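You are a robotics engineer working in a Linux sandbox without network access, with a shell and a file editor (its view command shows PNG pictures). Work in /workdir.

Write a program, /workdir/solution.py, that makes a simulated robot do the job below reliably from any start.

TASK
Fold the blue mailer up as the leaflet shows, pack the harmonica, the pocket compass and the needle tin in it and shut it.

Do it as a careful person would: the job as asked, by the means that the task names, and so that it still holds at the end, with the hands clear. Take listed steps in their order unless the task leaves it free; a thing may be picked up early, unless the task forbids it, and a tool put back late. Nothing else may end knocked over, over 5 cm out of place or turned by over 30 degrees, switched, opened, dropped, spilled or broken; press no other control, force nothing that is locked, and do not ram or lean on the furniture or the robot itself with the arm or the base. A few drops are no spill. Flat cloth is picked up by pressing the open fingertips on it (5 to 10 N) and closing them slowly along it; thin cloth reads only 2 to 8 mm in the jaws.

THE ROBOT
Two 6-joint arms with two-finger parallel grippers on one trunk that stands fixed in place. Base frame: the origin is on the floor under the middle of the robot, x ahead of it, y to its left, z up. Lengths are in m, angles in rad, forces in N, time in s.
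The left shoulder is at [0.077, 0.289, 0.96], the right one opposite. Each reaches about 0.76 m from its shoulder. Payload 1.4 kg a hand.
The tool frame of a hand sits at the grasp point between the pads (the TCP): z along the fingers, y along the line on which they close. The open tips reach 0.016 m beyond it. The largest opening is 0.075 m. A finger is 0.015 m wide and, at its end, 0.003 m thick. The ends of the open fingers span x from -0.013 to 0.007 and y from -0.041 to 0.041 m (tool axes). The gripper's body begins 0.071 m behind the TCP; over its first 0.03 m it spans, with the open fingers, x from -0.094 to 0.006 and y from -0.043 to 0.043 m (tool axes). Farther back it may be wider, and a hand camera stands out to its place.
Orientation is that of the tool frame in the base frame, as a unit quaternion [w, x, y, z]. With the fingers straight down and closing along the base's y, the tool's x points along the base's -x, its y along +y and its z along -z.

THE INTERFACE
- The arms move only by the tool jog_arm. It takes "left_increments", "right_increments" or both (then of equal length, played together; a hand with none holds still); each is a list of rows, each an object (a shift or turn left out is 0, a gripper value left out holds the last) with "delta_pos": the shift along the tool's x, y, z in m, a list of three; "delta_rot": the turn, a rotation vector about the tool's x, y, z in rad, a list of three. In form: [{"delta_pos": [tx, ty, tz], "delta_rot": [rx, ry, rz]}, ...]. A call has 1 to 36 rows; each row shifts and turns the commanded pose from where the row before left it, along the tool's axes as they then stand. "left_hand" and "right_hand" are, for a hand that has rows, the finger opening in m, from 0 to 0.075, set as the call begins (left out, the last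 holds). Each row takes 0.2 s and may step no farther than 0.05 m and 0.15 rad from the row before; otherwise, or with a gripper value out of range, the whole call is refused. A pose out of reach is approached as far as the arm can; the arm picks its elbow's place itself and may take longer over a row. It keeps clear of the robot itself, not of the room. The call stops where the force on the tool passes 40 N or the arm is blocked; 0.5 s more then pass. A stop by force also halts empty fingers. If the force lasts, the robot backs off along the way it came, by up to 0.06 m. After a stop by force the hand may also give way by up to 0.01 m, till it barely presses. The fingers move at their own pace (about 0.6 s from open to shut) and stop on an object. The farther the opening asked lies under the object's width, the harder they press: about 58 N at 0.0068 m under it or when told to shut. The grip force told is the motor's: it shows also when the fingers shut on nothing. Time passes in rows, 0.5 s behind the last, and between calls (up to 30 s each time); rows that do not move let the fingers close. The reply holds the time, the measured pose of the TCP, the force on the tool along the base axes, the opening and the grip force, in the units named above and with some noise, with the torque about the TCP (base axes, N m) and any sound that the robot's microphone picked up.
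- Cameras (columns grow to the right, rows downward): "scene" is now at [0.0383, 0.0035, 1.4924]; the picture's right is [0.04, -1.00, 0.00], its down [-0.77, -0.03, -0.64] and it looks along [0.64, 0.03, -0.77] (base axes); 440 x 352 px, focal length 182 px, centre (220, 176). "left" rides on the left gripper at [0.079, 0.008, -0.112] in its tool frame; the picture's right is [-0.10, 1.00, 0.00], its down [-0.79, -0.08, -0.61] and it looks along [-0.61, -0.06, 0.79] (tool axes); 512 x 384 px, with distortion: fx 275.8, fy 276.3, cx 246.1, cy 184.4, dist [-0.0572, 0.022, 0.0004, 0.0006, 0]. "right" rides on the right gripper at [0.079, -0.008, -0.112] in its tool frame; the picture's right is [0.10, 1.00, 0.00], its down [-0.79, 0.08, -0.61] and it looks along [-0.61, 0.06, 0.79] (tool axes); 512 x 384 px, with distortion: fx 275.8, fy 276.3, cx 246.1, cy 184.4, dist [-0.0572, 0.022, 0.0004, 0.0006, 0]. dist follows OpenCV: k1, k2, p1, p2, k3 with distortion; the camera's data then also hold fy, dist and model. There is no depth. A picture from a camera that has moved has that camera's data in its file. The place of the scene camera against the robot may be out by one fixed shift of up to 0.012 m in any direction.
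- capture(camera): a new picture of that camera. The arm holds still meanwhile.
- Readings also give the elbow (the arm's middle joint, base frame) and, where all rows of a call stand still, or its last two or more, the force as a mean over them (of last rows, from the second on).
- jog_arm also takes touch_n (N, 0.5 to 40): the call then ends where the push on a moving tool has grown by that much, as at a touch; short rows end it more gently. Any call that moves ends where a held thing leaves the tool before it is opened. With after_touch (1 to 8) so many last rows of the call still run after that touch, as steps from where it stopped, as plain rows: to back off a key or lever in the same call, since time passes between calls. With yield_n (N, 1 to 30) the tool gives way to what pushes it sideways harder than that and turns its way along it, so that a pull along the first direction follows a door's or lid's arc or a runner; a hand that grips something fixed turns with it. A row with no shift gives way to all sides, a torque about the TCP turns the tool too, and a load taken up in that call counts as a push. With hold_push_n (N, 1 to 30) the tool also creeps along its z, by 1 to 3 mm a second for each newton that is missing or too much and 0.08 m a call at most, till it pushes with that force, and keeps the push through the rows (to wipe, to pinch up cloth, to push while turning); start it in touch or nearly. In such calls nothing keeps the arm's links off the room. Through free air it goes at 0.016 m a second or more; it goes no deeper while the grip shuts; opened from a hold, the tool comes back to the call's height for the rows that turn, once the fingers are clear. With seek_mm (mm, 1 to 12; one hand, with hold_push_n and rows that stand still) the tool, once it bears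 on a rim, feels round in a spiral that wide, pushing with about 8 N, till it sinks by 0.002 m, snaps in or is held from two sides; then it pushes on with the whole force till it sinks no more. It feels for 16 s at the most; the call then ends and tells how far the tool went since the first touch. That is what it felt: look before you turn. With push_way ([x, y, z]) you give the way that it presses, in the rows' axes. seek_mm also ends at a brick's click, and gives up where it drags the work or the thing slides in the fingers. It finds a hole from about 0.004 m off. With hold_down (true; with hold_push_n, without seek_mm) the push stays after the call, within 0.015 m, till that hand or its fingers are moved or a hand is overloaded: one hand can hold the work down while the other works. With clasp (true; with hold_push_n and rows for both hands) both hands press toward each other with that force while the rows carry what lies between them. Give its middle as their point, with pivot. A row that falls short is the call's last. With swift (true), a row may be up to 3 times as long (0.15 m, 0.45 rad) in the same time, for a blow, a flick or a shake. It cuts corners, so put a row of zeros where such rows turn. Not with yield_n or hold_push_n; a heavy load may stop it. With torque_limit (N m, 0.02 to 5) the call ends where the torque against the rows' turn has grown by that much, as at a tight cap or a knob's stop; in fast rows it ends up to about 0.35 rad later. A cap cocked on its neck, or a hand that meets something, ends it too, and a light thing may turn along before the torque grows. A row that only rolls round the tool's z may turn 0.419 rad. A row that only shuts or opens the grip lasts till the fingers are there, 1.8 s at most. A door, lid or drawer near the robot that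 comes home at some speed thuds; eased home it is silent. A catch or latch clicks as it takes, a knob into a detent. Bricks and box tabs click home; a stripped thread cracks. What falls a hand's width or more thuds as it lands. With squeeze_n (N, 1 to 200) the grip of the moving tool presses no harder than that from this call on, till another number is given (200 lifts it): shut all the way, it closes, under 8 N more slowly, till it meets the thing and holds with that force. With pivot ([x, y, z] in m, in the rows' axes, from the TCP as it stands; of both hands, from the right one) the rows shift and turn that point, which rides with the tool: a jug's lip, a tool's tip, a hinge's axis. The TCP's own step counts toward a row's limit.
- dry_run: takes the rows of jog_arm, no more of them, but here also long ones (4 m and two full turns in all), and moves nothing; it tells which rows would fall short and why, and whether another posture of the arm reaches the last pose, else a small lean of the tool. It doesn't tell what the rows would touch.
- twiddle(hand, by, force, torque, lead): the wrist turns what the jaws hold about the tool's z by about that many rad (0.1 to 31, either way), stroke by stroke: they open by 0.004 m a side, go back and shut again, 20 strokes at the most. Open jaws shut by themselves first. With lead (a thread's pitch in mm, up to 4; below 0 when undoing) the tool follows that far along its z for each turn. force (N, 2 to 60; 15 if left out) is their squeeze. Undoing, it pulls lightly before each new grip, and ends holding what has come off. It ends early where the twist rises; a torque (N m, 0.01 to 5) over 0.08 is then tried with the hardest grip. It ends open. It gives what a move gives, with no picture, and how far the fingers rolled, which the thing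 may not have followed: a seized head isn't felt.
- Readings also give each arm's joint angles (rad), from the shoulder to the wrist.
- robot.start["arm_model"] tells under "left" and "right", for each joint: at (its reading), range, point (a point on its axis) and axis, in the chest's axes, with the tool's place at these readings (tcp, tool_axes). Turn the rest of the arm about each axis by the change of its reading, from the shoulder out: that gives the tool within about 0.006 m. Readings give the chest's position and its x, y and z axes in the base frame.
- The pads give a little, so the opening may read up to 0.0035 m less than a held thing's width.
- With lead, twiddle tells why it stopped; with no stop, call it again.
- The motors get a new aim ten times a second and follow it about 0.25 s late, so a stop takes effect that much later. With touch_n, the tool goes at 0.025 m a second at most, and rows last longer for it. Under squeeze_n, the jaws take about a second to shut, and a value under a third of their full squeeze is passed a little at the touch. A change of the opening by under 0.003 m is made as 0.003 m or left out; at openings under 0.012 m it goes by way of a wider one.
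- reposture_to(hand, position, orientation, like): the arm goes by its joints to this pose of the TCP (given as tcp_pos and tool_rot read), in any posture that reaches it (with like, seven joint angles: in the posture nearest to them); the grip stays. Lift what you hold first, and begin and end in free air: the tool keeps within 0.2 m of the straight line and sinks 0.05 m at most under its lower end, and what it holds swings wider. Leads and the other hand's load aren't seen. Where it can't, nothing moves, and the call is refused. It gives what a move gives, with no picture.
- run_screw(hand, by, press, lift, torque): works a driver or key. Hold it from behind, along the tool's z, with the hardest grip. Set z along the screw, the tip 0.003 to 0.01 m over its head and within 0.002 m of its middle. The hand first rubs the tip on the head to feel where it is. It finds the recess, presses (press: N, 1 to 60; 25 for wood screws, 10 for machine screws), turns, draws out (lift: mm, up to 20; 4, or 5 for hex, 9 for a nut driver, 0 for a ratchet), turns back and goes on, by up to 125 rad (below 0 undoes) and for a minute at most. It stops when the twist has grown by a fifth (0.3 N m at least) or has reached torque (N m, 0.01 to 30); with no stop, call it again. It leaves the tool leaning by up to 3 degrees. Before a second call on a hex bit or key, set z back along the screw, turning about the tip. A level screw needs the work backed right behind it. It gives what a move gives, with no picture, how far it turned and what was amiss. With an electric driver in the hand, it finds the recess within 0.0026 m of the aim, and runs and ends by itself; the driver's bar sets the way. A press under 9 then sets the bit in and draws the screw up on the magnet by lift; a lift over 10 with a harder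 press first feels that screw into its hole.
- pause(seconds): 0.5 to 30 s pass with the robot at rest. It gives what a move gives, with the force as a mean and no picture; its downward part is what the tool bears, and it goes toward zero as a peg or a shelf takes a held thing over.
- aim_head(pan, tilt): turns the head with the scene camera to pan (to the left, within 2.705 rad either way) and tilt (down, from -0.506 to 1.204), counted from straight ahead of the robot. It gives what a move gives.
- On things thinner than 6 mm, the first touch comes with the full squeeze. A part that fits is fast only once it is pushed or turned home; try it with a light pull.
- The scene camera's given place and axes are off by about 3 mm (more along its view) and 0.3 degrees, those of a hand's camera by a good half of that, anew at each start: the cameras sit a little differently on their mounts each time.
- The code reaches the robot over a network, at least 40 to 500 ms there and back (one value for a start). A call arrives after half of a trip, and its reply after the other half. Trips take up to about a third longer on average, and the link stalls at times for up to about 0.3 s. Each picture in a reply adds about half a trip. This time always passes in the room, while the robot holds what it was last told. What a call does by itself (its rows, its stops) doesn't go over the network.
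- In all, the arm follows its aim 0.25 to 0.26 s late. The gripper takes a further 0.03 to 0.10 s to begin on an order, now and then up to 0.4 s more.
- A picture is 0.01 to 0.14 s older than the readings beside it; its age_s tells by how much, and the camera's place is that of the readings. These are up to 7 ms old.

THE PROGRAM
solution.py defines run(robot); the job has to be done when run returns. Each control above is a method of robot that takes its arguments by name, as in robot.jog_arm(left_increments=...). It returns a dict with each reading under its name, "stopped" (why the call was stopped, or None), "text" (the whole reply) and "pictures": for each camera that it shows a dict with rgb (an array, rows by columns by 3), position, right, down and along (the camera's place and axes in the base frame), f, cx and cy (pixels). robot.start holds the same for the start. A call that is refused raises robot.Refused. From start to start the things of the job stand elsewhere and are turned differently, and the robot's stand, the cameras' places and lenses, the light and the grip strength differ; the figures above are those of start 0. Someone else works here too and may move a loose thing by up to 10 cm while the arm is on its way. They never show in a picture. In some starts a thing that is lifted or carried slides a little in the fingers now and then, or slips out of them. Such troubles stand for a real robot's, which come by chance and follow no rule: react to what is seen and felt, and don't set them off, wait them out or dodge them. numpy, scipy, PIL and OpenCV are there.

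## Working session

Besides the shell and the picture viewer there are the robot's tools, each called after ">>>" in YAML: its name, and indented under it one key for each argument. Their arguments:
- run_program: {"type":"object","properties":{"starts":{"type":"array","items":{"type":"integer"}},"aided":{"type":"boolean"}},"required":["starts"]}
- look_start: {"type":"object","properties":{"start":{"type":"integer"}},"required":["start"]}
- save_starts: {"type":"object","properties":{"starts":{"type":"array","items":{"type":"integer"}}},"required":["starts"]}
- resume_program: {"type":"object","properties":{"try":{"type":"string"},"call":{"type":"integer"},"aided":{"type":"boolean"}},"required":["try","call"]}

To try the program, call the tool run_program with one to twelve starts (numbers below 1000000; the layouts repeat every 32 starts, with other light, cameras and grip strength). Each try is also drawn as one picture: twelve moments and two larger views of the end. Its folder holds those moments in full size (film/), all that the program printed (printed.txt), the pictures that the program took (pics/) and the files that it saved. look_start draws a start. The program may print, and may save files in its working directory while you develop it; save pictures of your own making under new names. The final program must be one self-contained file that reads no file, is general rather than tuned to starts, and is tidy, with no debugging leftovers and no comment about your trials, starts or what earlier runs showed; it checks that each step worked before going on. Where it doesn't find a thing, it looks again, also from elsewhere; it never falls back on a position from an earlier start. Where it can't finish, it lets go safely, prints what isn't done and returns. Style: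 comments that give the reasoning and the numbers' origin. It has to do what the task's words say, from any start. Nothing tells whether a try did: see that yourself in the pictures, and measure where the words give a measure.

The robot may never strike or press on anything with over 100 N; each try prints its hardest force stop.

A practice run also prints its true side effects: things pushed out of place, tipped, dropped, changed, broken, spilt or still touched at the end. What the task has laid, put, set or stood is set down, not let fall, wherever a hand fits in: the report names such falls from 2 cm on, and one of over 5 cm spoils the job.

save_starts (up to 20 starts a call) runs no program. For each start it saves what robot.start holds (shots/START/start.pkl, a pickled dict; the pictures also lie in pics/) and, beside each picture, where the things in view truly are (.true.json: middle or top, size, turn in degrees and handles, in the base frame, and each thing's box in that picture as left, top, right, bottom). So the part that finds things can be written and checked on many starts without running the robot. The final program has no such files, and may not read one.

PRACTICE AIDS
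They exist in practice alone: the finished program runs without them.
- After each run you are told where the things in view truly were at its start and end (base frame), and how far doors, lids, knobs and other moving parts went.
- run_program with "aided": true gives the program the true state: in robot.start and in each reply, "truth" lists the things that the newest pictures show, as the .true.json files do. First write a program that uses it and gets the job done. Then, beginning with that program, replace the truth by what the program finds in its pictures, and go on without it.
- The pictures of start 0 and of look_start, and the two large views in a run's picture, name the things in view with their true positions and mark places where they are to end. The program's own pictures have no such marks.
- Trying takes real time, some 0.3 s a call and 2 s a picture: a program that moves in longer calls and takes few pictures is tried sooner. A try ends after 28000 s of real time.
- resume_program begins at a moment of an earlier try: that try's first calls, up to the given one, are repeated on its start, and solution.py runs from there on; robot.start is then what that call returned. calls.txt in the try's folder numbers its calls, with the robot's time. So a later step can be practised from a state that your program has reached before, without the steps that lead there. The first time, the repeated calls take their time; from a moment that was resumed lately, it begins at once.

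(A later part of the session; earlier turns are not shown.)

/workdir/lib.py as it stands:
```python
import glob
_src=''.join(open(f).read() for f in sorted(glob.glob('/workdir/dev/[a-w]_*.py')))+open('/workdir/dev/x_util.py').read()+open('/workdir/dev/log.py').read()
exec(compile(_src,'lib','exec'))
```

```bash
cd /workdir; cat fm.sh last.sh mont.py; ls runs | tail -20; ls start0/pics; cat it2.py; ls shots/24 shots/24/pics
```

```text
#!/bin/bash
# usage: fm.sh cols scale indices... : montage of the last run's film frames
cd /workdir; d=$(ls -d runs/* | sort -V | tail -1); c=$1; s=$2; shift 2; f=(); all=($(ls $d/film/*)); for i in "$@"; do f+=(${all[$i]}); done; python3 mont.py v/a.png $c $s ${f[@]}
#!/bin/bash
# usage: last.sh [first] [last] [cols] [scale]
cd /workdir; d=$(ls -d runs/* | sort -V | tail -1); echo $d; python3 mont.py v/a.png ${3:-4} ${4:-0.9} $(ls $d/pics/*png | sed -n ${1:-4},${2:-40}p)
import sys
from PIL import Image, ImageDraw
import os
out=sys.argv[1]; cols=int(sys.argv[2]); sc=float(sys.argv[3]); fs=sys.argv[4:]
ims=[]
for f in fs:
    m=Image.open(f).convert('RGB')
    if ('left' in f or 'right' in f) and 'pics' in f: m=m.rotate(180)
    m=m.resize((int(m.width*sc),int(m.height*sc)),Image.LANCZOS)
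    ImageDraw.Draw(m).text((3,3),os.path.basename(f),fill=(255,255,0))
    ims.append(m)
w=max(m.width for m in ims);h=max(m.height for m in ims)
W=Image.new('RGB',(w*cols,h*((len(ims)+cols-1)//cols)))
for i,m in enumerate(ims): W.paste(m,(i%cols*w,i//cols*h))
W.save(out)
044_start24
045_start24
046_start24
047_start24
048_start24
049_start24
050_start24
051_start24
052_start24
053_start24
054_start24
055_start24
056_start24
057_start24
058_start13
058_start16
058_start2
058_start21
058_start23
058_start25
000_left.json
000_left.png
000_right.json
000_right.png
000_scene.json
000_scene.png
exec(open('lib.py').read())
import time
def old(s):
    D=load('runs/058_start%s/survey.pk'%s);B=D['box'];D['box']=Mailer(B.x,B.y,B.yaw)
    for v in D['views'][1:]+D['more']:
        v.hidden=np.zeros(v.size[::-1],np.uint8);pos,rot=v.camera.arm.pose(v.q)
        for h in hand_hulls(0.075): v.paint(v.hidden,v.project(h@rot.T+pos))
    return D
rows=[]
for s in (13,25,23,16,21,2):
    D=old(s);V=D['views'][1:]+D['more'][:6];B=D['box'];Ti=[tints_of(v,B) for v in V]
    off=np.array([B.x,B.y])-D['truth']['blue mailer']['centre'][:2]
    tab=Table(V,Ti,B);Th=things_to_pack()
    for T in Th:
        t0=time.time();sc,p,yaw=T.search(V,Ti,np.array((0.5,0)),np.array((0.3,0.66)),0.003,np.arange(-90,90,10),tab.near_bare);t=D['truth'][T.name]
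        T.pos,T.yaw=p,yaw
        m=T.map.copy();c=np.unravel_index(m.argmax(),m.shape);m[max(0,c[0]-15):c[0]+15,max(0,c[1]-15):c[1]+15]=-1;c=np.array(np.unravel_index(m.argmax(),m.shape))
        print(s,T.name[:6],'%.2f'%sc,(p-off-t['centre'][:2])*1e3,0 if T.round else (yaw-t['yaw']+90)%180-90,'second %.2f'%m.max(),(c*3+(200,-660)),'%.1fs'%(time.time()-t0),end=' | ')
        for v in D['more'][6:]:
            if v.tag==T.name:
                ti=tints_of(v,B);sc,p,yaw=T.search([v],[ti],p,0.015,0.001,yaw+np.arange(-14,15,2));print('%.2f'%sc,(p-off-t['centre'][:2])*1e3,0 if T.round else (yaw-t['yaw']+90)%180-90,end='')
                if T.round: T.pos=p;T.find_loop(v,ti);print(' loop',wrap(T.yaw-t['yaw']),end='')
        print()
    tab.take_out(Th);print('edge',tab.edge,len(tab.cloud),(tab.rows[16:56]*100).astype(int))
    im=np.dstack([~tab.plain,tab.bare*0.5,(tab.off_clutter>0.25)])*255
    rows.append(cv2.resize(im[::-1,::-1].astype(np.uint8),None,fx=2,fy=2,interpolation=0))
cv2.imwrite('v/a.png',np.vstack([np.hstack(rows[:3]),np.hstack(rows[3:])])[...,::-1])
shots/24:
pics
start.pkl

shots/24/pics:
000_left.json
000_left.png
000_left.true.json
000_right.json
000_right.png
000_right.true.json
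000_scene.json
000_scene.png
000_scene.true.json
```

```bash
cd /workdir; mkdir -p v; python3 mont.py v/a.png 4 1.0 $(for i in 0 2 13 15 16 22 24 25 28 31 6 12; do echo shots/$i/pics/000_scene.png; done); cat shots/24/pics/000_scene.true.json | head -c 3000
```

```text
{"time_s": 0.0, "things": [{"name": "blue mailer", "centre": [0.516, 0.025, 0.741], "size": [0.176, 0.103, 0.003], "yaw": 5.0, "tilt": 0, "foot_top_z": [0.74, 0.743], "box": [209, 160, 232, 191]}, {"name": "harmonica", "centre": [0.409, -0.269, 0.748], "size": [0.1, 0.027, 0.017], "yaw": -166.0, "tilt": 0, "foot_top_z": [0.74, 0.757], "box": [278, 189, 291, 206]}, {"name": "blue mailer inside", "top": [0.515, 0.029, 0.743], "size": [0.132, 0.076], "yaw": 5.0}, {"name": "pocket compass", "centre": [0.431, -0.373, 0.748], "size": [0.048, 0.054, 0.016], "yaw": -74.0, "tilt": 0, "foot_top_z": [0.74, 0.756], "box": [299, 187, 311, 198]}, {"name": "needle tin", "centre": [0.592, 0.411, 0.748], "size": [0.048, 0.036, 0.016], "yaw": -175.0, "tilt": 0, "foot_top_z": [0.74, 0.756], "box": [142, 157, 151, 164]}, {"name": "blue mailer left front ear", "centre": [0.416, -0.067, 0.741], "handles": [[0.399, -0.065, 0.741]], "moves": "turns", "axis": [-0.09, 1.0, 0.0], "pivot": [0.439, -0.067, 0.741], "now": -0.0, "shut_open": [90.0, 0.0], "box": [233, 189, 245, 199]}, {"name": "blue mailer left inner wall", "centre": [0.328, 0.007, 0.741], "handles": [[0.304, 0.005, 0.741]], "moves": "turns", "axis": [-0.09, 1.0, 0.0], "pivot": [0.358, 0.01, 0.741], "now": -0.0, "shut_open": [90.0, 0.0], "box": [211, 204, 233, 218]}, {"name": "blue mailer left wall top", "centre": [0.362, 0.01, 0.741], "moves": "turns", "axis": [-0.09, 1.0, 0.0], "pivot": [0.365, 0.01, 0.741], "now": -0.0, "shut_open": [90.0, 0.0], "box": [211, 202, 233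, 205]}, {"name": "blue mailer left outer wall", "centre": [0.396, 0.013, 0.741], "moves": "turns", "axis": [-0.09, 1.0, 0.0], "pivot": [0.428, 0.016, 0.741], "now": -0.0, "shut_open": [90.0, 0.0], "box": [210, 190, 234, 204]}, {"name": "blue mailer front wall", "centre": [0.524, -0.058, 0.741], "moves": "turns", "axis": [-1.0, -0.09, 0.0], "pivot": [0.521, -0.027, 0.741], "now": 0.0, "shut_open": [90.0, 0.0], "box": [229, 160, 244, 190]}, {"name": "blue mailer left back ear", "centre": [0.401, 0.096, 0.741], "handles": [[0.385, 0.09, 0.741]], "moves": "turns", "axis": [-0.09, 1.0, 0.0], "pivot": [0.423, 0.1, 0.741], "now": 0.0, "shut_open": [90.0, 0.0], "box": [197, 190, 210, 200]}, {"name": "blue mailer left lid wing", "centre": [0.401, 0.179, 0.741], "handles": [[0.377, 0.186, 0.741]], "moves": "turns", "axis": [-0.09, 1.0, 0.0], "pivot": [0.424, 0.179, 0.741], "now": 0.0, "shut_open": [90.0, 0.0], "box": [177, 190, 196, 201]}, {"name": "blue mailer back wall", "centre": [0.508, 0.107, 0.741], "moves": "turns", "axis": [1.0, 0.09, 0.0], "pivot": [0.511, 0.076, 0.741], "now": -0.0, "shut_open": [90.0, 0.0], "box": [196, 176, 210, 191]}, {"name": "blue mailer lid", "centre": [0.5, 0.188, 0.741], "moves": "turns", "axis": [1.0, 0.09, 0.0], "pivot": [0.505, 0.139, 0.741], "now": -0.0, "shut_open": [90.0, 0.0]}, {"name": "blue mailer right front ear", "centre": [0.63, -0.047, 0.741], "handles": [[0.647, -0.041, 0.741]], "moves": "turns", "axis": [0
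```

View /workdir/v/a.png

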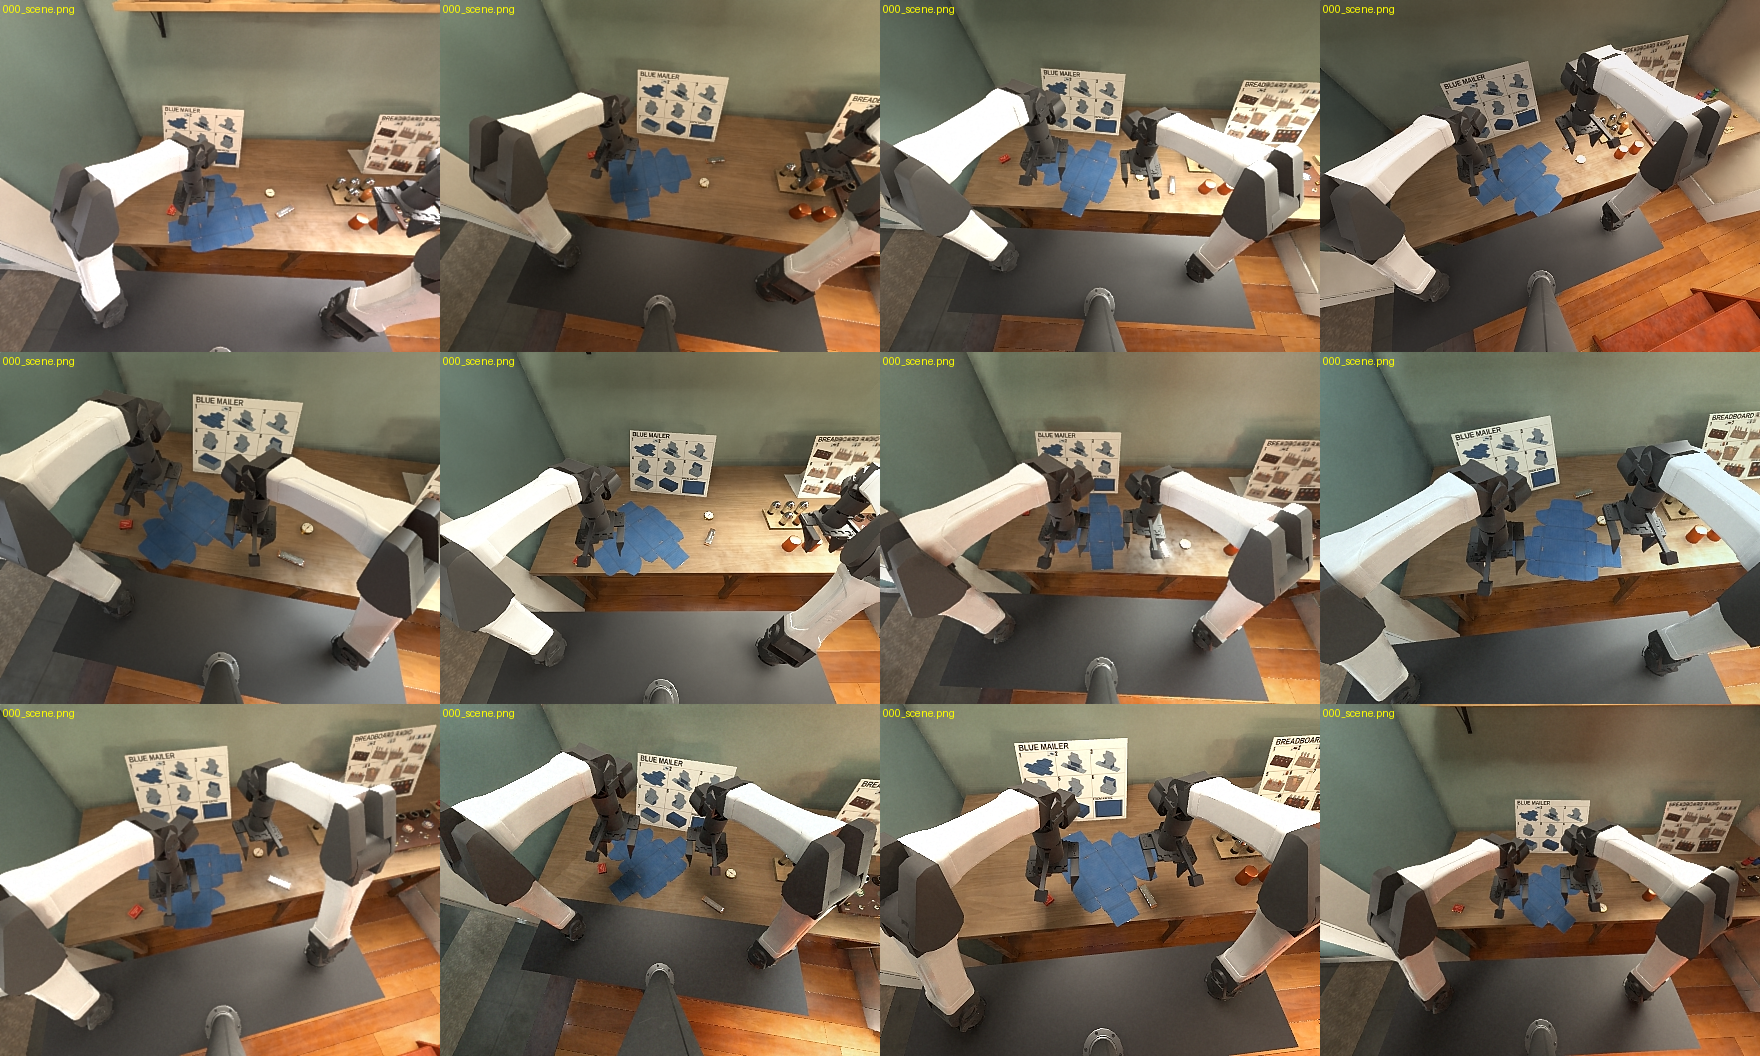

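```bash
cd /workdir; for i in 6 9 10 16 20; do echo "#### e$i"; cat old/e/e$i.py; done; ls old old/*/ | head -80; grep -n "def steer" -A14 old/dev3/m_job.py | head -40
```

```text
#### e6
def main(J):
    L,R=J.arms;B=J.body;N=('fw','bw','l','lfe','lbe')
    name='front wall'
    B.follow(Way(L).by(np.array([0,0.05,0.0])))
    J.scoop(R,name,(-98,25),10);J.look(None);stat(J)
    box=J.box;_,spot,rot=J.held;hinge=np.array([-51.5,25,1.5]);tip=rot.T@(hinge-spot)+(0,0,14);axis=box.way(PANELS[name].axis)
    def st(a):
        b=box.folded({name:a})
        return b.point(hinge,name),b.frame(name)[0]@rot,np.r_[-4*UP,0.17*axis],[box.way((1,0,0)),np.r_[0,0,0,axis]]
    J.steer(R,tip,[st(a) for a in np.arange(38,96,4)],watch=watcher(J,R,N,4))
    J.look(None);stat(J)
    box.x,box.y=np.array([box.x,box.y])-R.lag()[:2]
    B.follow(Way(L,(3,-2,16)).to(box.point((70,25,9)),J.hand(L,50,10),speed=0.01));B.settle(L,rounds=2)
    B.follow(Way(L,(3,-2,16)).to(box.point((54,25,9)),push=box.way((-1.5,0,0)),speed=0.005))
    gap=44;tip=(3,-gap/2,16)
    def st(a,lean):
        b=box.folded({name:a});n=b.way(UP,name)
        return b.point((-104,25,0),name),J.hand(R,lean,10),n*np.clip((a-60)/10,0,3)-0.7*b.way(PANELS[name].outward,name)*(a<110),[n]
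    p,rot,f,_=st(92,2)
    for g in (12,22,33,44):
        B.follow(Way(R,(3,-g/2,16)).to(p,rot,push=f,rows=1),openings={R:g*MM})
    e=J.steer(R,tip,[st(a,min(25,2+(a-92))) for a in np.r_[np.arange(94,148,4),[148]*6]],watch=watcher(J,R,N,3),brace=box.way((1,0,0)))
    J.look(None);J.robot.pause(seconds=15)
    J.steer(R,tip,[st(a,25) for a in np.arange(146,90,-5)],extra=e,brace=box.way((1,0,0)))
    B.follow(Way(R,tip).to(st(80,25)[0],push=np.zeros(6),rows=3).by(0.08*UP,speed=0.01))
    B.follow(Way(L).by(box.way((0.06,0,0.05)),push=np.zeros(6),speed=0.01))
    J.look(None);cheat(J,R);stat(J)
    checkpoint(J,'front')
#### e9
def main(J):
    L,R=J.arms;B=J.body;box=J.box;name='back wall';tip=(1,0,11);N=('fw','bw','rfe','rbe')
    def st(a):
        b=box.folded({name:a});n=b.way(UP,name)
        return b.point((92,-72,-5),name),J.hand(R,64,8),n*0.5,[n,b.way(PANELS[name].outward,name)]
    p,rot=st(45)[:2]
    B.follow(Way(R,tip).to(p+box.way((0,-0.1,0.01)),rot).to(p,speed=0.012));B.settle(R,rounds=2)
    for top in (80,92,98):
        e=J.steer(R,tip,[st(a) for a in np.r_[np.arange(50,top,4),[top]*4]],(5,2.5),watch=watcher(J,R,N,3))
        cheat(J,R);stat(J)
        J.steer(R,tip,[st(a) for a in np.arange(top,45,-5)],(5,2.5),extra=e)
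        cheat(J,R);stat(J)
    B.follow(Way(R,tip).by(box.way((0,-0.1,0.01)),push=np.zeros(6)))
    J.robot.pause(seconds=20);cheat(J,R);stat(J)
    checkpoint(J,'ears')
#### e10
def main(J):
    L,R=J.arms;B=J.body;N=('fw','bw','rfe','rbe','row','rwt','riw')
    J.box=tmailer(J.box) if 0 else J.box
    B.follow(Way(R).by(np.array([0,-0.08,0.03])))
    J.roll_box(L,5);J.look(None);J.look(R);print(ang(*N));show(L,'rolled',J.box)
    def down():
        J.look(R);print('under',ang(*N))
        J.roll_box(L,0);J.press_down(L,12);J.look(R);print('down',ang(*N))
    J.tilt_up(R,'right outer wall',(-15,-203),88,pitch=15,seconds=5,height=0.006,under_way=down,watch=watcher(J,R,N,3))
    cheat(J,R);stat(J)
    checkpoint(J,'outer')
    J.roll_in(R,watch=watcher(J,R,N,2))
    B.rest(R,rows=3,opening=0.03);B.follow(Way(R).by(np.array([-0.04,0,0.08]),speed=0.012))
    cheat(J,R,None);stat(J)
    checkpoint(J,'side')
#### e16
def main(J):
    L,R=J.arms;B=J.body
    B.follow(Way(R,(2,0,15)).by(-R.lag()[:3]+0.003*UP,push=np.zeros(3),rows=3))
    B.rest(R,rows=2,opening=0.03);w=Way(R);B.follow(w.by(-0.1*w.rot[:,2]),Way(L).by(np.array([0,0.15,0])))
    J.look(None);J.box=tmailer(J.box);stat(J)
    J.pinch_side(R);J.move_to(R,Mailer(0.42,0.0,0));J.press_down(R,12);cheat(J,None);stat(J)
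    N=('fw','bw','low','lwt','liw')
    print(J.roll_in(L,watch=watcher(J,L,N,2)))
    cheat(J,L,None);stat(J)
    checkpoint(J,'two')
#### e20
def main(J):
    L,R=J.arms;B=J.body;box=J.box;name='tuck flap';chain=('lid',name)
    N=('bw','l','tf')
    tip=(3,-1,15)
    def face(b,r=38):
        n=b.way(UP,name);a=b.way((1,0,0),name)
        return b.point((214.1+r,0,0),name),J.hand(R,np.interp(b.folds['lid'],(0,20),(70,55)),10),2.6*n+0.3*a,[n,a]
    e=J.steer(R,tip,[face(b) for b in between(box,chain,(4,88),(20,88),(54,90),step=3)],(5,2),watch=watcher(J,R,N,4))
    e=J.steer(R,tip,[face(b) for b in between(box,chain,(54,90),(54,113),(64,110),step=3)],(5,2),extra=e,watch=watcher(J,R,N,1))
    checkpoint(J,'in')
    B.follow(Way(R,tip).by(box.way((-0.04,0,0.02)),push=np.zeros(3),speed=0.005));cheat(J,R,None);stat(J)
    checkpoint(J,'entered')
old:
dev1
dev2
dev3
dev4
e

old/dev1/:
a_base.py
b_arm.py
e1.py
e2.py
e3.py
e4.py
e5.py
e6.py
e7.py
log.py
x_util.py

old/dev2/:
a_base.py
b_arm.py
c_box.py
d_see.py
e1.py
e2.py
e3.py
e4.py
e5.py
e6.py
e7.py
e8.py
e9.py
log.py
x_util.py

old/dev3/:
a_base.py
b_arm.py
c_box.py
d_see.py
e1.py
e10.py
e11.py
e12.py
e13.py
e14.py
e15.py
e16.py
e17.py
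e18.py
e19.py
e2.py
e20.py
e21.py
e22.py
e3.py
e4.py
e5.py
e6.py
e7.py
e8.py
e9.py
log.py
m_job.py
x_util.py

old/dev4/:
a_base.py
b_arm.py
c_box.py
d_see.py
e1.py
e10.py
e11.py
e12.py
e13.py
e14.py
e15.py
275:    def steer(self, arm, tip, stations, most, chunk=2, extra=None, watch=None):
276-        """Follow stations (point, orientation, push, ways of yielding). After every few, add the push that is
277-        lacking along each of these ways, up to the most given for it."""
278-        extra = np.zeros(len(most)) if extra is None else extra
279-        for first in range(0, len(stations), chunk):
280-            way = Way(arm, tip)
281-            for point, rot, push, ways in stations[first:first + chunk]:
282-                push = six(push) + extra @ [six(way) for way in ways]
283-                way.to(point + FLEX * push[:3], rot, push=push)
284-            self.body.follow(way)
285-            if watch: watch(first + chunk - 1)
286-            extra = np.clip(extra + 0.8 * arm.lacking(*ways), -np.array(most), most)
287-        return extra
288-
289-    def tilt_up(self, arm, name, spot, angle, pitch=8, seconds=0, watch=None, height=None, under_way=None):
```

```bash
cd /workdir; for d in runs/03[0-9]_start24 runs/02[6-9]_start24; do echo $d $(ls $d | tr '\n' ' '); done; cat runs/031_start24/printed.txt | head -70
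```

```text
runs/030_start24 calls.txt film film.png log.txt pics printed.txt solution.py
runs/031_start24 calls.txt film film.png log.txt pics printed.txt solution.py
runs/032_start24 calls.txt film film.png log.txt pics printed.txt solution.py state_back.txt state_chain.txt
runs/033_start24 calls.txt film film.png log.txt pics printed.txt solution.py state_front.txt
runs/034_start24 calls.txt film film.png log.txt pics printed.txt solution.py
runs/035_start24 calls.txt film film.png log.txt pics printed.txt solution.py state_back.txt state_chain.txt state_front.txt
runs/036_start24 calls.txt film film.png log.txt pics printed.txt solution.py state_back.txt
runs/037_start24 calls.txt film film.png log.txt pics printed.txt solution.py state_back.txt
runs/038_start24 calls.txt film film.png log.txt pics printed.txt solution.py
runs/039_start24 calls.txt film film.png log.txt pics printed.txt solution.py
runs/026_start24 calls.txt film film.png pics printed.txt solution.py
runs/027_start24 calls.txt film film.png pics printed.txt solution.py
runs/028_start24 calls.txt film film.png pics printed.txt solution.py
runs/029_start24 calls.txt film film.png log.txt pics printed.txt solution.py
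5 bw=13.1 l=6.4 tf=16.6  at [235  -1  77] push [ 3.6 -0.   1.2] lag [2 1 4]
11 bw=28.6 l=8.9 tf=14.8  at [194  -2 147] push [2.6 0.  2.9] lag [-1  2 -1]
17 bw=53.8 l=7.8 tf=11.2  at [128  -1 192] push [ 0.  -0.   4.6] lag [-1  1 -2]
Traceback (most recent call last):
  File "solution.py", line 1127, in run
    try: main(job)
         ~~~~^^^^^
  File "solution.py", line 1069, in main
    e=J.steer(L,(0,0,14),[st(b,4) for b in between(box,chain,(0,0,36),(15,8,14),(80,8,7),step=4)],watch=watcher(J,L,N,3))
  File "solution.py", line 1000, in steer
    way.to(point + FLEX * push[:3], rot, push=push)
    ~~~~~~^^^^^^^^^^^^^^^^^^^^^^^^^^^^^^^^^^^^^^^^^
  File "solution.py", line 276, in to
    self.q = self.arm.posture(self.pos + s * (pos - self.pos), self.rot @ rot_of(s * spin), self.tip, self.q)
             ~~~~~~~~~~~~~~~~^^^^^^^^^^^^^^^^^^^^^^^^^^^^^^^^^^^^^^^^^^^^^^^^^^^^^^^^^^^^^^^^^^^^^^^^^^^^^^^^
  File "solution.py", line 227, in posture
    raise Trouble('the %s hand cannot reach %s (%.0f mm)' % (self.hand, np.round(pos, 3), miss / MM))
<run_path>.Trouble: the left hand cannot reach [0.4 0.  0.9] (33 mm)
```

```bash
cd /workdir; for r in 035 036 037 038; do echo "## $r"; sed -n '/^def main/,/^RESUME/p' runs/${r}_start24/solution.py | grep -v ^RESUME; cat runs/${r}_start24/printed.txt | head -60; done; grep -n "def steer" -A16 runs/035_start24/solution.py
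```

```text
## 035
def main(J):
    L,R=J.arms;B=J.body;N=('fw','bw','l','lfe','lbe')
    J.hold(L,(22,25),force=18,brace=2,lean=38)
    J.tilt_up(R,'front wall',(-105,25),95)
    cheat(J,R);stat(J)
    J.push_wall(R,'front wall',25,146,watch=watcher(J,R,N,4))
    cheat(J,R);stat(J)
    J.unhold(L);B.follow(Way(R).by(0.12*UP))
    checkpoint(J,'front')
    name='tuck flap'
    J.hold(R,(-10,0),force=21,brace=0,lean=20)
    J.pinch(L,name,(253,0),opening=0.024,least=36,pitch=22)
    box=J.box;_,spot,rot=J.held
    def st(b,T): 
        return b.point(spot,name),b.frame(name)[0]@rot,b.way((T,0,0),'lid'),[b.way(UP,'lid'),np.r_[0,0,0,b.way((0,1,0))]]
    chain=('back wall','lid',name)
    e=J.steer(L,(0,0,14),[st(b,1) for b in between(box,chain,(0,0,36),(15,8,14),(80,8,7),step=4)])
    J.robot.pause(seconds=5)
    J.steer(L,(0,0,14),[st(b,0) for b in between(box,chain,(80,8,7),(45,2,17),step=4)],extra=e)
    J.let_go(L);cheat(J,L);stat(J)
    checkpoint(J,'chain')
    J.push_wall(L,'back wall',0,146,watch=watcher(J,L,N,4))
    J.unhold(R);J.look(None);cheat(J,L);stat(J)
    checkpoint(J,'back')
   est 419.1 -26.2 93.8 fw=48.4 tf=19.0 
   tru 420 -28 94 fw=48.4 tf=19.0
7 fw=75.9 bw=0.1 l=-0.0 lfe=0.0 lbe=0.2  at [-71  26  42] push [3.  0.1 2. ] lag [-3 -1 -1]
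15 fw=106.2 bw=0.1 l=-0.0 lfe=0.0 lbe=0.2  at [-46  25  43] push [ 2.8 -0.3 -1.6] lag [3 0 3]
23 fw=140.1 bw=0.1 l=-0.0 lfe=-9.9 lbe=0.2  at [-24  26  31] push [ 4.  -0.4 -3.5] lag [ 8 -1 -1]
0 fw=159.4 bw=0.1 l=-0.0 lfe=-72.7 lbe=0.2  at [-18  26  25] push [ 12.7  -2.5 -10.5] lag [ 7 -2  1]
   est 419.1 -26.2 93.8 fw=95.5 tf=19.0 lfe=-41.4 rfe=-41.4 
   tru 420 -27 94 fw=95.5 tf=19.0 lfe=-41.4 rfe=-41.4
== checkpoint front call 179 t 266.4
   >> 285.3 stopped in row 2 (right hand): the force on the tool passed its limit at 40 N (the readings are from after the stop); the commanded pose is now the measured one
   est 419.1 -26.2 93.8 fw=85.6 bw=39.7 tf=16.7 lfe=-41.4 rfe=-41.4 
   tru 419 -27 94 fw=85.6 bw=39.7 tf=16.7 lfe=-41.4 rfe=-41.4
== checkpoint chain call 216 t None
7 fw=85.6 bw=62.1 l=1.0 lfe=-41.4 lbe=0.2  at [77  0 40] push [-0.7 -0.3  3. ] lag [ 3  0 -3]
15 fw=85.6 bw=91.6 l=1.0 lfe=-41.4 lbe=0.2  at [53 -1 43] push [-0.5 -0.3  0.2] lag [-2  1  4]
23 fw=85.6 bw=118.6 l=-15.5 lfe=-41.4 lbe=0.2  at [35 -1 32] push [-3.6  0.1 -2. ] lag [-14   1   3]
   !! hands near: 14 mm
   !! hands near: 12 mm
   !! hands near: 10 mm
   >> 344.1 stopped in row 2 (right hand): the force on the tool passed its limit at 40 N (the readings are from after the stop); the commanded pose is now the measured one
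   !! hands near: 10 mm
   !! hands near: 10 mm
31 fw=85.6 bw=137.5 l=-50.4 lfe=-41.2 lbe=-5.4  at [ 8 -2 26] push [-15.7  -1.3 -10.9] lag [2 2 0]
   !! hands near: 11 mm
   est 419.1 -26.2 93.8 fw=85.6 bw=77.1 l=-25.2 tf=14.2 lfe=-41.2 rfe=-41.2 
   tru 423 -44 94 fw=85.6 bw=77.1 l=-25.2 tf=14.2 lfe=-41.2 lbe=-1.3 rfe=-41.2 rbe=-1.3
== checkpoint back call 251 t None
## 036
def main(J):
    L,R=J.arms;B=J.body;N=('fw','bw','l','lfe','lbe')
    J.hold(R,(-20,0),force=20,brace=0,lean=43)
    name='tuck flap'
    J.pinch(L,name,(253,0),opening=0.024,least=36,pitch=22)
    box=J.box;_,spot,rot=J.held
    def st(b,T): 
        return b.point(spot,name),b.frame(name)[0]@rot,b.way((T,0,0),'lid'),[b.way(UP,'lid'),np.r_[0,0,0,b.way((0,1,0))]]
    chain=('back wall','lid',name)
    e=J.steer(L,(0,0,14),[st(b,1) for b in between(box,chain,(0,0,36),(15,8,14),(80,8,7),step=4)])
    J.robot.pause(seconds=5)
    J.steer(L,(0,0,14),[st(b,0) for b in between(box,chain,(80,8,7),(45,2,17),step=4)],extra=e)
    J.let_go(L);cheat(J,L);stat(J)
    J.push_wall(L,'back wall',0,146,watch=watcher(J,L,N,4))
    J.unhold(R);J.look(None);cheat(J,L);stat(J)
    checkpoint(J,'back')
    B.follow(Way(R).by(np.array([0,-0.1,0.05])),Way(L).by(np.array([0,0.05,0.22])))
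    B.follow(Way(L,(0,0,14)).to(J.box.point((5,25,255)),J.hand(L,8,25)).to(J.box.point((0,25,110)),J.hand(L,8,10)))
    J.hold(L,(14,25),force=20,brace=2,lean=8)
    J.tilt_up(R,'front wall',(-105,25),90)
    cheat(J,R);stat(J)
    J.push_wall(R,'front wall',25,146,lean=50,watch=watcher(J,R,N,4))
    cheat(J,R);stat(J)
    J.unhold(L);B.follow(Way(R).by(0.12*UP));cheat(J,R,None);stat(J)
    checkpoint(J,'front')
   est 419.1 -26.2 93.8 fw=7.2 bw=40.0 tf=16.4 
   tru 420 -26 94 fw=7.2 bw=40.0 tf=16.4
7 fw=7.2 bw=63.3 l=1.0 lfe=0.0 lbe=0.3  at [76  2 44] push [-3.   0.   2.1] lag [ 4 -2 -3]
15 fw=7.2 bw=93.9 l=1.0 lfe=0.0 lbe=0.3  at [50  2 47] push [-2.3 -0.  -0.2] lag [-1 -2  2]
23 fw=7.2 bw=132.8 l=0.4 lfe=0.0 lbe=0.1  at [19  2 38] push [-1.8  0.  -1.8] lag [ 0 -2 -2]
   >> 256.6 the right forearm leant on something, up to 4 N
   >> 257.7 the right forearm leant on something, up to 5 N
   >> 258.9 the right forearm leant on something, up to 4 N
   >> 260.0 the right forearm leant on something, up to 4 N
31 fw=7.2 bw=141.9 l=-12.3 lfe=0.0 lbe=-14.2  at [13  3 31] push [-6.2 -0.  -9.1] lag [-1 -3 -3]
   >> 278.4 the right forearm leant on something, up to 5 N
   >> 279.5 the right forearm leant on something, up to 5 N
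   est 419.1 -26.2 93.8 fw=7.2 bw=84.1 tf=16.2 lbe=-7.2 rbe=-7.2 
   tru 420 -26 95 fw=7.2 bw=84.1 tf=16.2 lbe=-7.2 rbe=-7.2
== checkpoint back call 193 t None
   >> 320.0 right hand out of reach, approached as far as the arm can: row 2 (row 2: the arm would meet the other arm; short by 0.005 m and 0.017 rad)
Traceback (most recent call last):
  File "solution.py", line 1180, in run
    try: main(job)
         ~~~~^^^^^
  File "solution.py", line 1121, in main
    J.tilt_up(R,'front wall',(-105,25),90)
    ~~~~~~~~~^^^^^^^^^^^^^^^^^^^^^^^^^^^^^
  File "solution.py", line 1026, in tilt_up
    self.steer(arm, tip, [station(fold) for fold in np.arange(4, angle, 4)])
    ~~~~~~~~~~^^^^^^^^^^^^^^^^^^^^^^^^^^^^^^^^^^^^^^^^^^^^^^^^^^^^^^^^^^^^^^
  File "solution.py", line 1002, in steer
    self.body.follow(way)
    ~~~~~~~~~~~~~~~~^^^^^
  File "solution.py", line 345, in follow
    stopped = self.send(rows, openings, **options)
  File "solution.py", line 325, in send
    raise Trouble('a row fell short')
<run_path>.Trouble: a row fell short

## 037
def main(J):
    L,R=J.arms;B=J.body;N=('fw','bw','l','lfe','lbe')
    J.hold(L,(15,25),force=18,brace=2,lean=35)
    J.tilt_up(R,'front wall',(-105,25),50)
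    cheat(J,R);stat(J)
    J.unhold(L);B.follow(Way(R).by(0.1*UP))
    J.hold(R,(-20,0),force=19,brace=0,lean=42)
    name='tuck flap'
    J.scoop(L,name,(253,0),22)
    box=J.box;_,spot,rot=J.held
    def st(b,T): 
        return b.point(spot,name),b.frame(name)[0]@rot,b.way((T,0,0),'lid'),[b.way(UP,'lid'),np.r_[0,0,0,b.way((0,1,0))]]
    chain=('back wall','lid',name)
    e=J.steer(L,(0,0,14),[st(b,1) for b in between(box,chain,(0,0,36),(15,8,14),(80,8,7),step=4)])
    J.robot.pause(seconds=5)
    J.steer(L,(0,0,14),[st(b,0) for b in between(box,chain,(80,8,7),(45,2,17),step=4)],extra=e)
    J.let_go(L);cheat(J,L);stat(J)
    J.push_wall(L,'back wall',0,149,watch=watcher(J,L,N,8))
    J.unhold(R);cheat(J,L);stat(J)
    checkpoint(J,'back')
    name='front wall'
    J.scoop(R,name,(-98,25),10);J.look(None);stat(J)
    box=J.box;_,spot,rot=J.held;hinge=np.array([-51.5,25,1.5]);tip=rot.T@(hinge-spot)+(0,0,14);axis=box.way(PANELS[name].axis)
    def st(a):
        b=box.folded({name:a})
        return b.point(hinge,name),b.frame(name)[0]@rot,np.r_[-4*UP,0.17*axis],[box.way((1,0,0)),np.r_[0,0,0,axis]]
    J.steer(R,tip,[st(a) for a in np.arange(38,96,4)],watch=watcher(J,R,N,4))
    J.look(None);stat(J)
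    b=box.folded({'back wall':box.folds['back wall']+3})
    B.follow(Way(L,(3,-2,16)).to(b.point((90,25,0),'back wall'),J.hand(L,50,10),push=b.way((-1.5,0,0)),speed=0.008));B.settle(L,rounds=1)
    gap=22;tip=(3,-gap/2,16)
    def st(a,lean):
        b=box.folded({name:a});n=b.way(UP,name)
        return b.point((-101,25,0),name),J.hand(R,lean,10),n*np.clip((a-60)/10,0,3),[n]
    p,rot,f,_=st(92,2)
    B.follow(Way(R,tip).to(p,rot,push=f,rows=3),openings={R:gap*MM})
    e=J.steer(R,tip,[st(a,min(25,2+(a-92))) for a in np.r_[np.arange(94,148,4),[148]*6]],watch=watcher(J,R,N,2))
    J.look(None);J.robot.pause(seconds=15)
    J.steer(R,tip,[st(a,25) for a in np.arange(146,90,-5)],extra=e)
    B.follow(Way(R,tip).to(st(80,25)[0],push=np.zeros(6),rows=3).by(0.08*UP,speed=0.01))
    B.follow(Way(L).by(box.way((0.06,0,0.05)),push=np.zeros(6),speed=0.01))
    J.look(None);cheat(J,R);stat(J)
    checkpoint(J,'front')
   >> 199.1 stopped in row 7 (right hand): the force on the tool passed its limit at 40 N (the readings are from after the stop); the commanded pose is now the measured one
   est 419.1 -26.2 93.8 fw=18.7 tf=19.0 
   tru 420 -28 94 fw=18.7 tf=19.0
   est 419.1 -26.2 93.8 fw=18.6 bw=39.9 tf=17.4 
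   tru 420 -27 94 fw=18.6 bw=39.9 tf=17.4
15 fw=18.6 bw=94.5 l=1.0 lfe=0.0 lbe=0.2  at [48 -3 46] push [-2.  -0.  -0.2] lag [1 3 3]
   >> 289.3 the right forearm leant on something, up to 5 N
   >> 290.5 the right forearm leant on something, up to 5 N
   >> 291.6 the right forearm leant on something, up to 4 N
   >> 292.8 the right forearm leant on something, up to 5 N
31 fw=18.6 bw=140.9 l=-12.5 lfe=0.0 lbe=-12.4  at [15 -5 29] push [-3.8 -0.  -6.3] lag [-4  5 -2]
   >> 310.0 the right forearm leant on something, up to 5 N
   >> 311.1 the right forearm leant on something, up to 5 N
   >> 312.4 the right forearm leant on something, up to 5 N
   est 419.1 -26.2 93.8 fw=18.6 bw=83.2 tf=16.8 
   tru 420 -30 94 fw=18.6 bw=83.2 tf=16.8 lbe=-1.4 rbe=-1.4
== checkpoint back call 212 t None
   est 419.1 -26.2 93.8 fw=36.0 bw=83.2 tf=16.8 
   tru 420 -26 93 fw=33.1 bw=78.2 tf=16.8 lbe=-1.4 rbe=-1.4
7 fw=64.5 bw=78.2 l=-0.1 lfe=0.0 lbe=-1.4  at [-51  29  -3] push [ 0.8  0.  -4. ] lag [ 0 -4  4]
15 fw=92.6 bw=78.2 l=-0.0 lfe=0.0 lbe=-1.4  at [-50  29  -3] push [ 0.8 -0.  -4. ] lag [-2 -4  3]
   est 419.1 -26.2 93.8 fw=36.0 bw=83.2 tf=16.8 
   tru 416 -22 94 fw=92.6 bw=78.2 tf=16.8 lbe=-1.4 rbe=-1.4
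3 fw=78.1 bw=118.5 l=-0.8 lfe=0.0 lbe=-1.4  at [-41  23  49] push [ 2.5  0.  -0.7] lag [2 2 0]
7 fw=90.1 bw=119.9 l=-3.0 lfe=0.0 lbe=-1.4  at [-30  24  41] push [ 3.3  0.  -2.1] lag [4 1 3]
11 fw=103.5 bw=120.3 l=-2.6 lfe=0.0 lbe=-1.4  at [-22  25  31] push [ 3.4 -0.  -3.7] lag [7 0 4]
15 fw=106.4 bw=120.0 l=-2.8 lfe=0.0 lbe=-1.4  at [-20  25  29] push [ 4.2  0.  -6.8] lag [10  0 -1]
19 fw=107.9 bw=119.9 l=-3.0 lfe=0.0 lbe=-1.4  at [-18  25  28] push [  7.1   0.  -11.4] lag [ 9  0 -1]
Traceback (most recent call last):
  File "solution.py", line 1205, in run
    try: main(job)
         ~~~~^^^^^
  File "solution.py", line 1145, in main
    e=J.steer(R,tip,[st(a,min(25,2+(a-92))) for a in np.r_[np.arange(94,148,4),[148]*6]],watch=watcher(J,R,N,2))
  File "solution.py", line 1013, in steer
    raise Trouble('the %s hand meets too much resistance' % arm.hand)
<run_path>.Trouble: the right hand meets too much resistance

## 038
def main(J):
    L,R=J.arms;B=J.body;N=('fw','bw','l','lfe','lbe')
    name='front wall'
    cheat(J,R);stat(J);B.follow(Way(R).by(np.array([0,-0.1,-0.03])));cheat(J,R);stat(J)
    J.scoop(R,name,(-98,25),10);J.look(None);stat(J)
    box=J.box;_,spot,rot=J.held;hinge=np.array([-51.5,25,1.5]);tip=rot.T@(hinge-spot)+(0,0,14);axis=box.way(PANELS[name].axis)
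    def st(a):
        b=box.folded({name:a})
        return b.point(hinge,name),b.frame(name)[0]@rot,np.r_[-4*UP,0.17*axis],[box.way((1,0,0)),np.r_[0,0,0,axis]]
    J.steer(R,tip,[st(a) for a in np.arange(38,96,4)],watch=watcher(J,R,N,4))
    J.look(None);stat(J)
    box.x,box.y=np.array([box.x,box.y])-R.lag()[:2]
    B.follow(Way(L,(3,-2,16)).to(box.point((70,25,9)),J.hand(L,50,10),speed=0.01));B.settle(L,rounds=2)
    B.follow(Way(L,(3,-2,16)).to(box.point((54,25,9)),push=box.way((-1.5,0,0)),speed=0.005))
    gap=22;tip=(3,-gap/2,16)
    def st(a,lean):
        b=box.folded({name:a});n=b.way(UP,name)
        return b.point((-101,25,0),name),J.hand(R,lean,10),n*np.clip((a-60)/10,0,3)-1.5*b.way(PANELS[name].outward,name)*(a<120),[n]
    p,rot,f,_=st(92,2)
    B.follow(Way(R,tip).to(p,rot,push=f,rows=3),openings={R:gap*MM})
    e=J.steer(R,tip,[st(a,min(25,2+(a-92))) for a in np.r_[np.arange(94,148,4),[148]*6]],watch=watcher(J,R,N,2),brace=box.way((1,0,0)))
    J.look(None);J.robot.pause(seconds=15)
    J.steer(R,tip,[st(a,25) for a in np.arange(146,90,-5)],extra=e,brace=box.way((1,0,0)))
    B.follow(Way(R,tip).to(st(80,25)[0],push=np.zeros(6),rows=3).by(0.08*UP,speed=0.01))
    B.follow(Way(L).by(box.way((0.06,0,0.05)),push=np.zeros(6),speed=0.01))
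    J.look(None);cheat(J,R);stat(J)
    checkpoint(J,'front')
   est 419.1 -26.2 93.8 fw=18.6 bw=83.2 tf=16.8 
   tru 420 -30 94 fw=18.6 bw=83.2 tf=16.8 lbe=-1.4 rbe=-1.4
   est 419.1 -26.2 93.8 fw=18.6 bw=83.2 tf=16.8 
   tru 420 -30 94 fw=18.6 bw=83.2 tf=16.8 lbe=-1.4 rbe=-1.4
   est 419.1 -26.2 93.8 fw=36.0 bw=83.2 tf=16.8 
   tru 420 -27 93 fw=31.3 bw=78.4 tf=16.8 lbe=-1.4 rbe=-1.4
7 fw=63.6 bw=78.4 l=-0.3 lfe=0.0 lbe=-1.4  at [-50  29  -3] push [ 0.5  0.  -4. ] lag [-1 -4  4]
15 fw=92.7 bw=78.4 l=-0.2 lfe=0.0 lbe=-1.4  at [-50  29  -4] push [ 0.9 -0.  -4. ] lag [-1 -4  5]
   est 419.1 -26.2 93.8 fw=36.0 bw=83.2 tf=16.8 
   tru 416 -23 94 fw=92.7 bw=78.4 tf=16.8 lbe=-1.4 rbe=-1.4
3 fw=91.1 bw=78.5 l=-0.2 lfe=0.0 lbe=-1.4  at [-48  25  45] push [ 3.3 -0.  -2.5] lag [9 0 4]
7 fw=112.1 bw=78.5 l=-0.2 lfe=0.0 lbe=-1.4  at [-36  29  34] push [ 6.   0.  -3.7] lag [10 -4 10]
11 fw=119.3 bw=78.5 l=-0.2 lfe=0.0 lbe=-1.4  at [-32  30  30] push [ 6.7  0.  -7.5] lag [17 -5  4]
Traceback (most recent call last):
  File "solution.py", line 1194, in run
    try: main(job)
         ~~~~^^^^^
  File "solution.py", line 1134, in main
    e=J.steer(R,tip,[st(a,min(25,2+(a-92))) for a in np.r_[np.arange(94,148,4),[148]*6]],watch=watcher(J,R,N,2),brace=box.way((1,0,0)))
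  File "solution.py", line 1018, in steer
    raise Trouble('the %s hand meets too much resistance' % arm.hand)
<run_path>.Trouble: the right hand meets too much resistance

993:    def steer(self, arm, tip, stations, chunk=2, most=16.0, extra=None, watch=None):
994-        """Follow stations (point, orientation, push, ways of yielding); after every few, add the push that is lacking."""
995-        extra = np.zeros(6) if extra is None else extra
996-        for first in range(0, len(stations), chunk):
997-            way = Way(arm, tip)
998-            for point, rot, push, ways in stations[first:first + chunk]:
999-                push = six(push) + extra
1000-                way.to(point + FLEX * push[:3], rot, push=push)
1001-            self.body.follow(way)
1002-            ways = np.array([six(way) for way in ways])
1003-            if watch: watch(first + chunk - 1)
1004-            extra = extra + 0.8 * arm.lacking(*ways) @ ways
1005-            if np.linalg.norm(extra[:3]) > most:
1006-                raise Trouble('the %s hand meets too much resistance' % arm.hand)
1007-        return extra
1008-
1009-    def tilt_up(self, arm, name, spot, angle, pitch=8):
```

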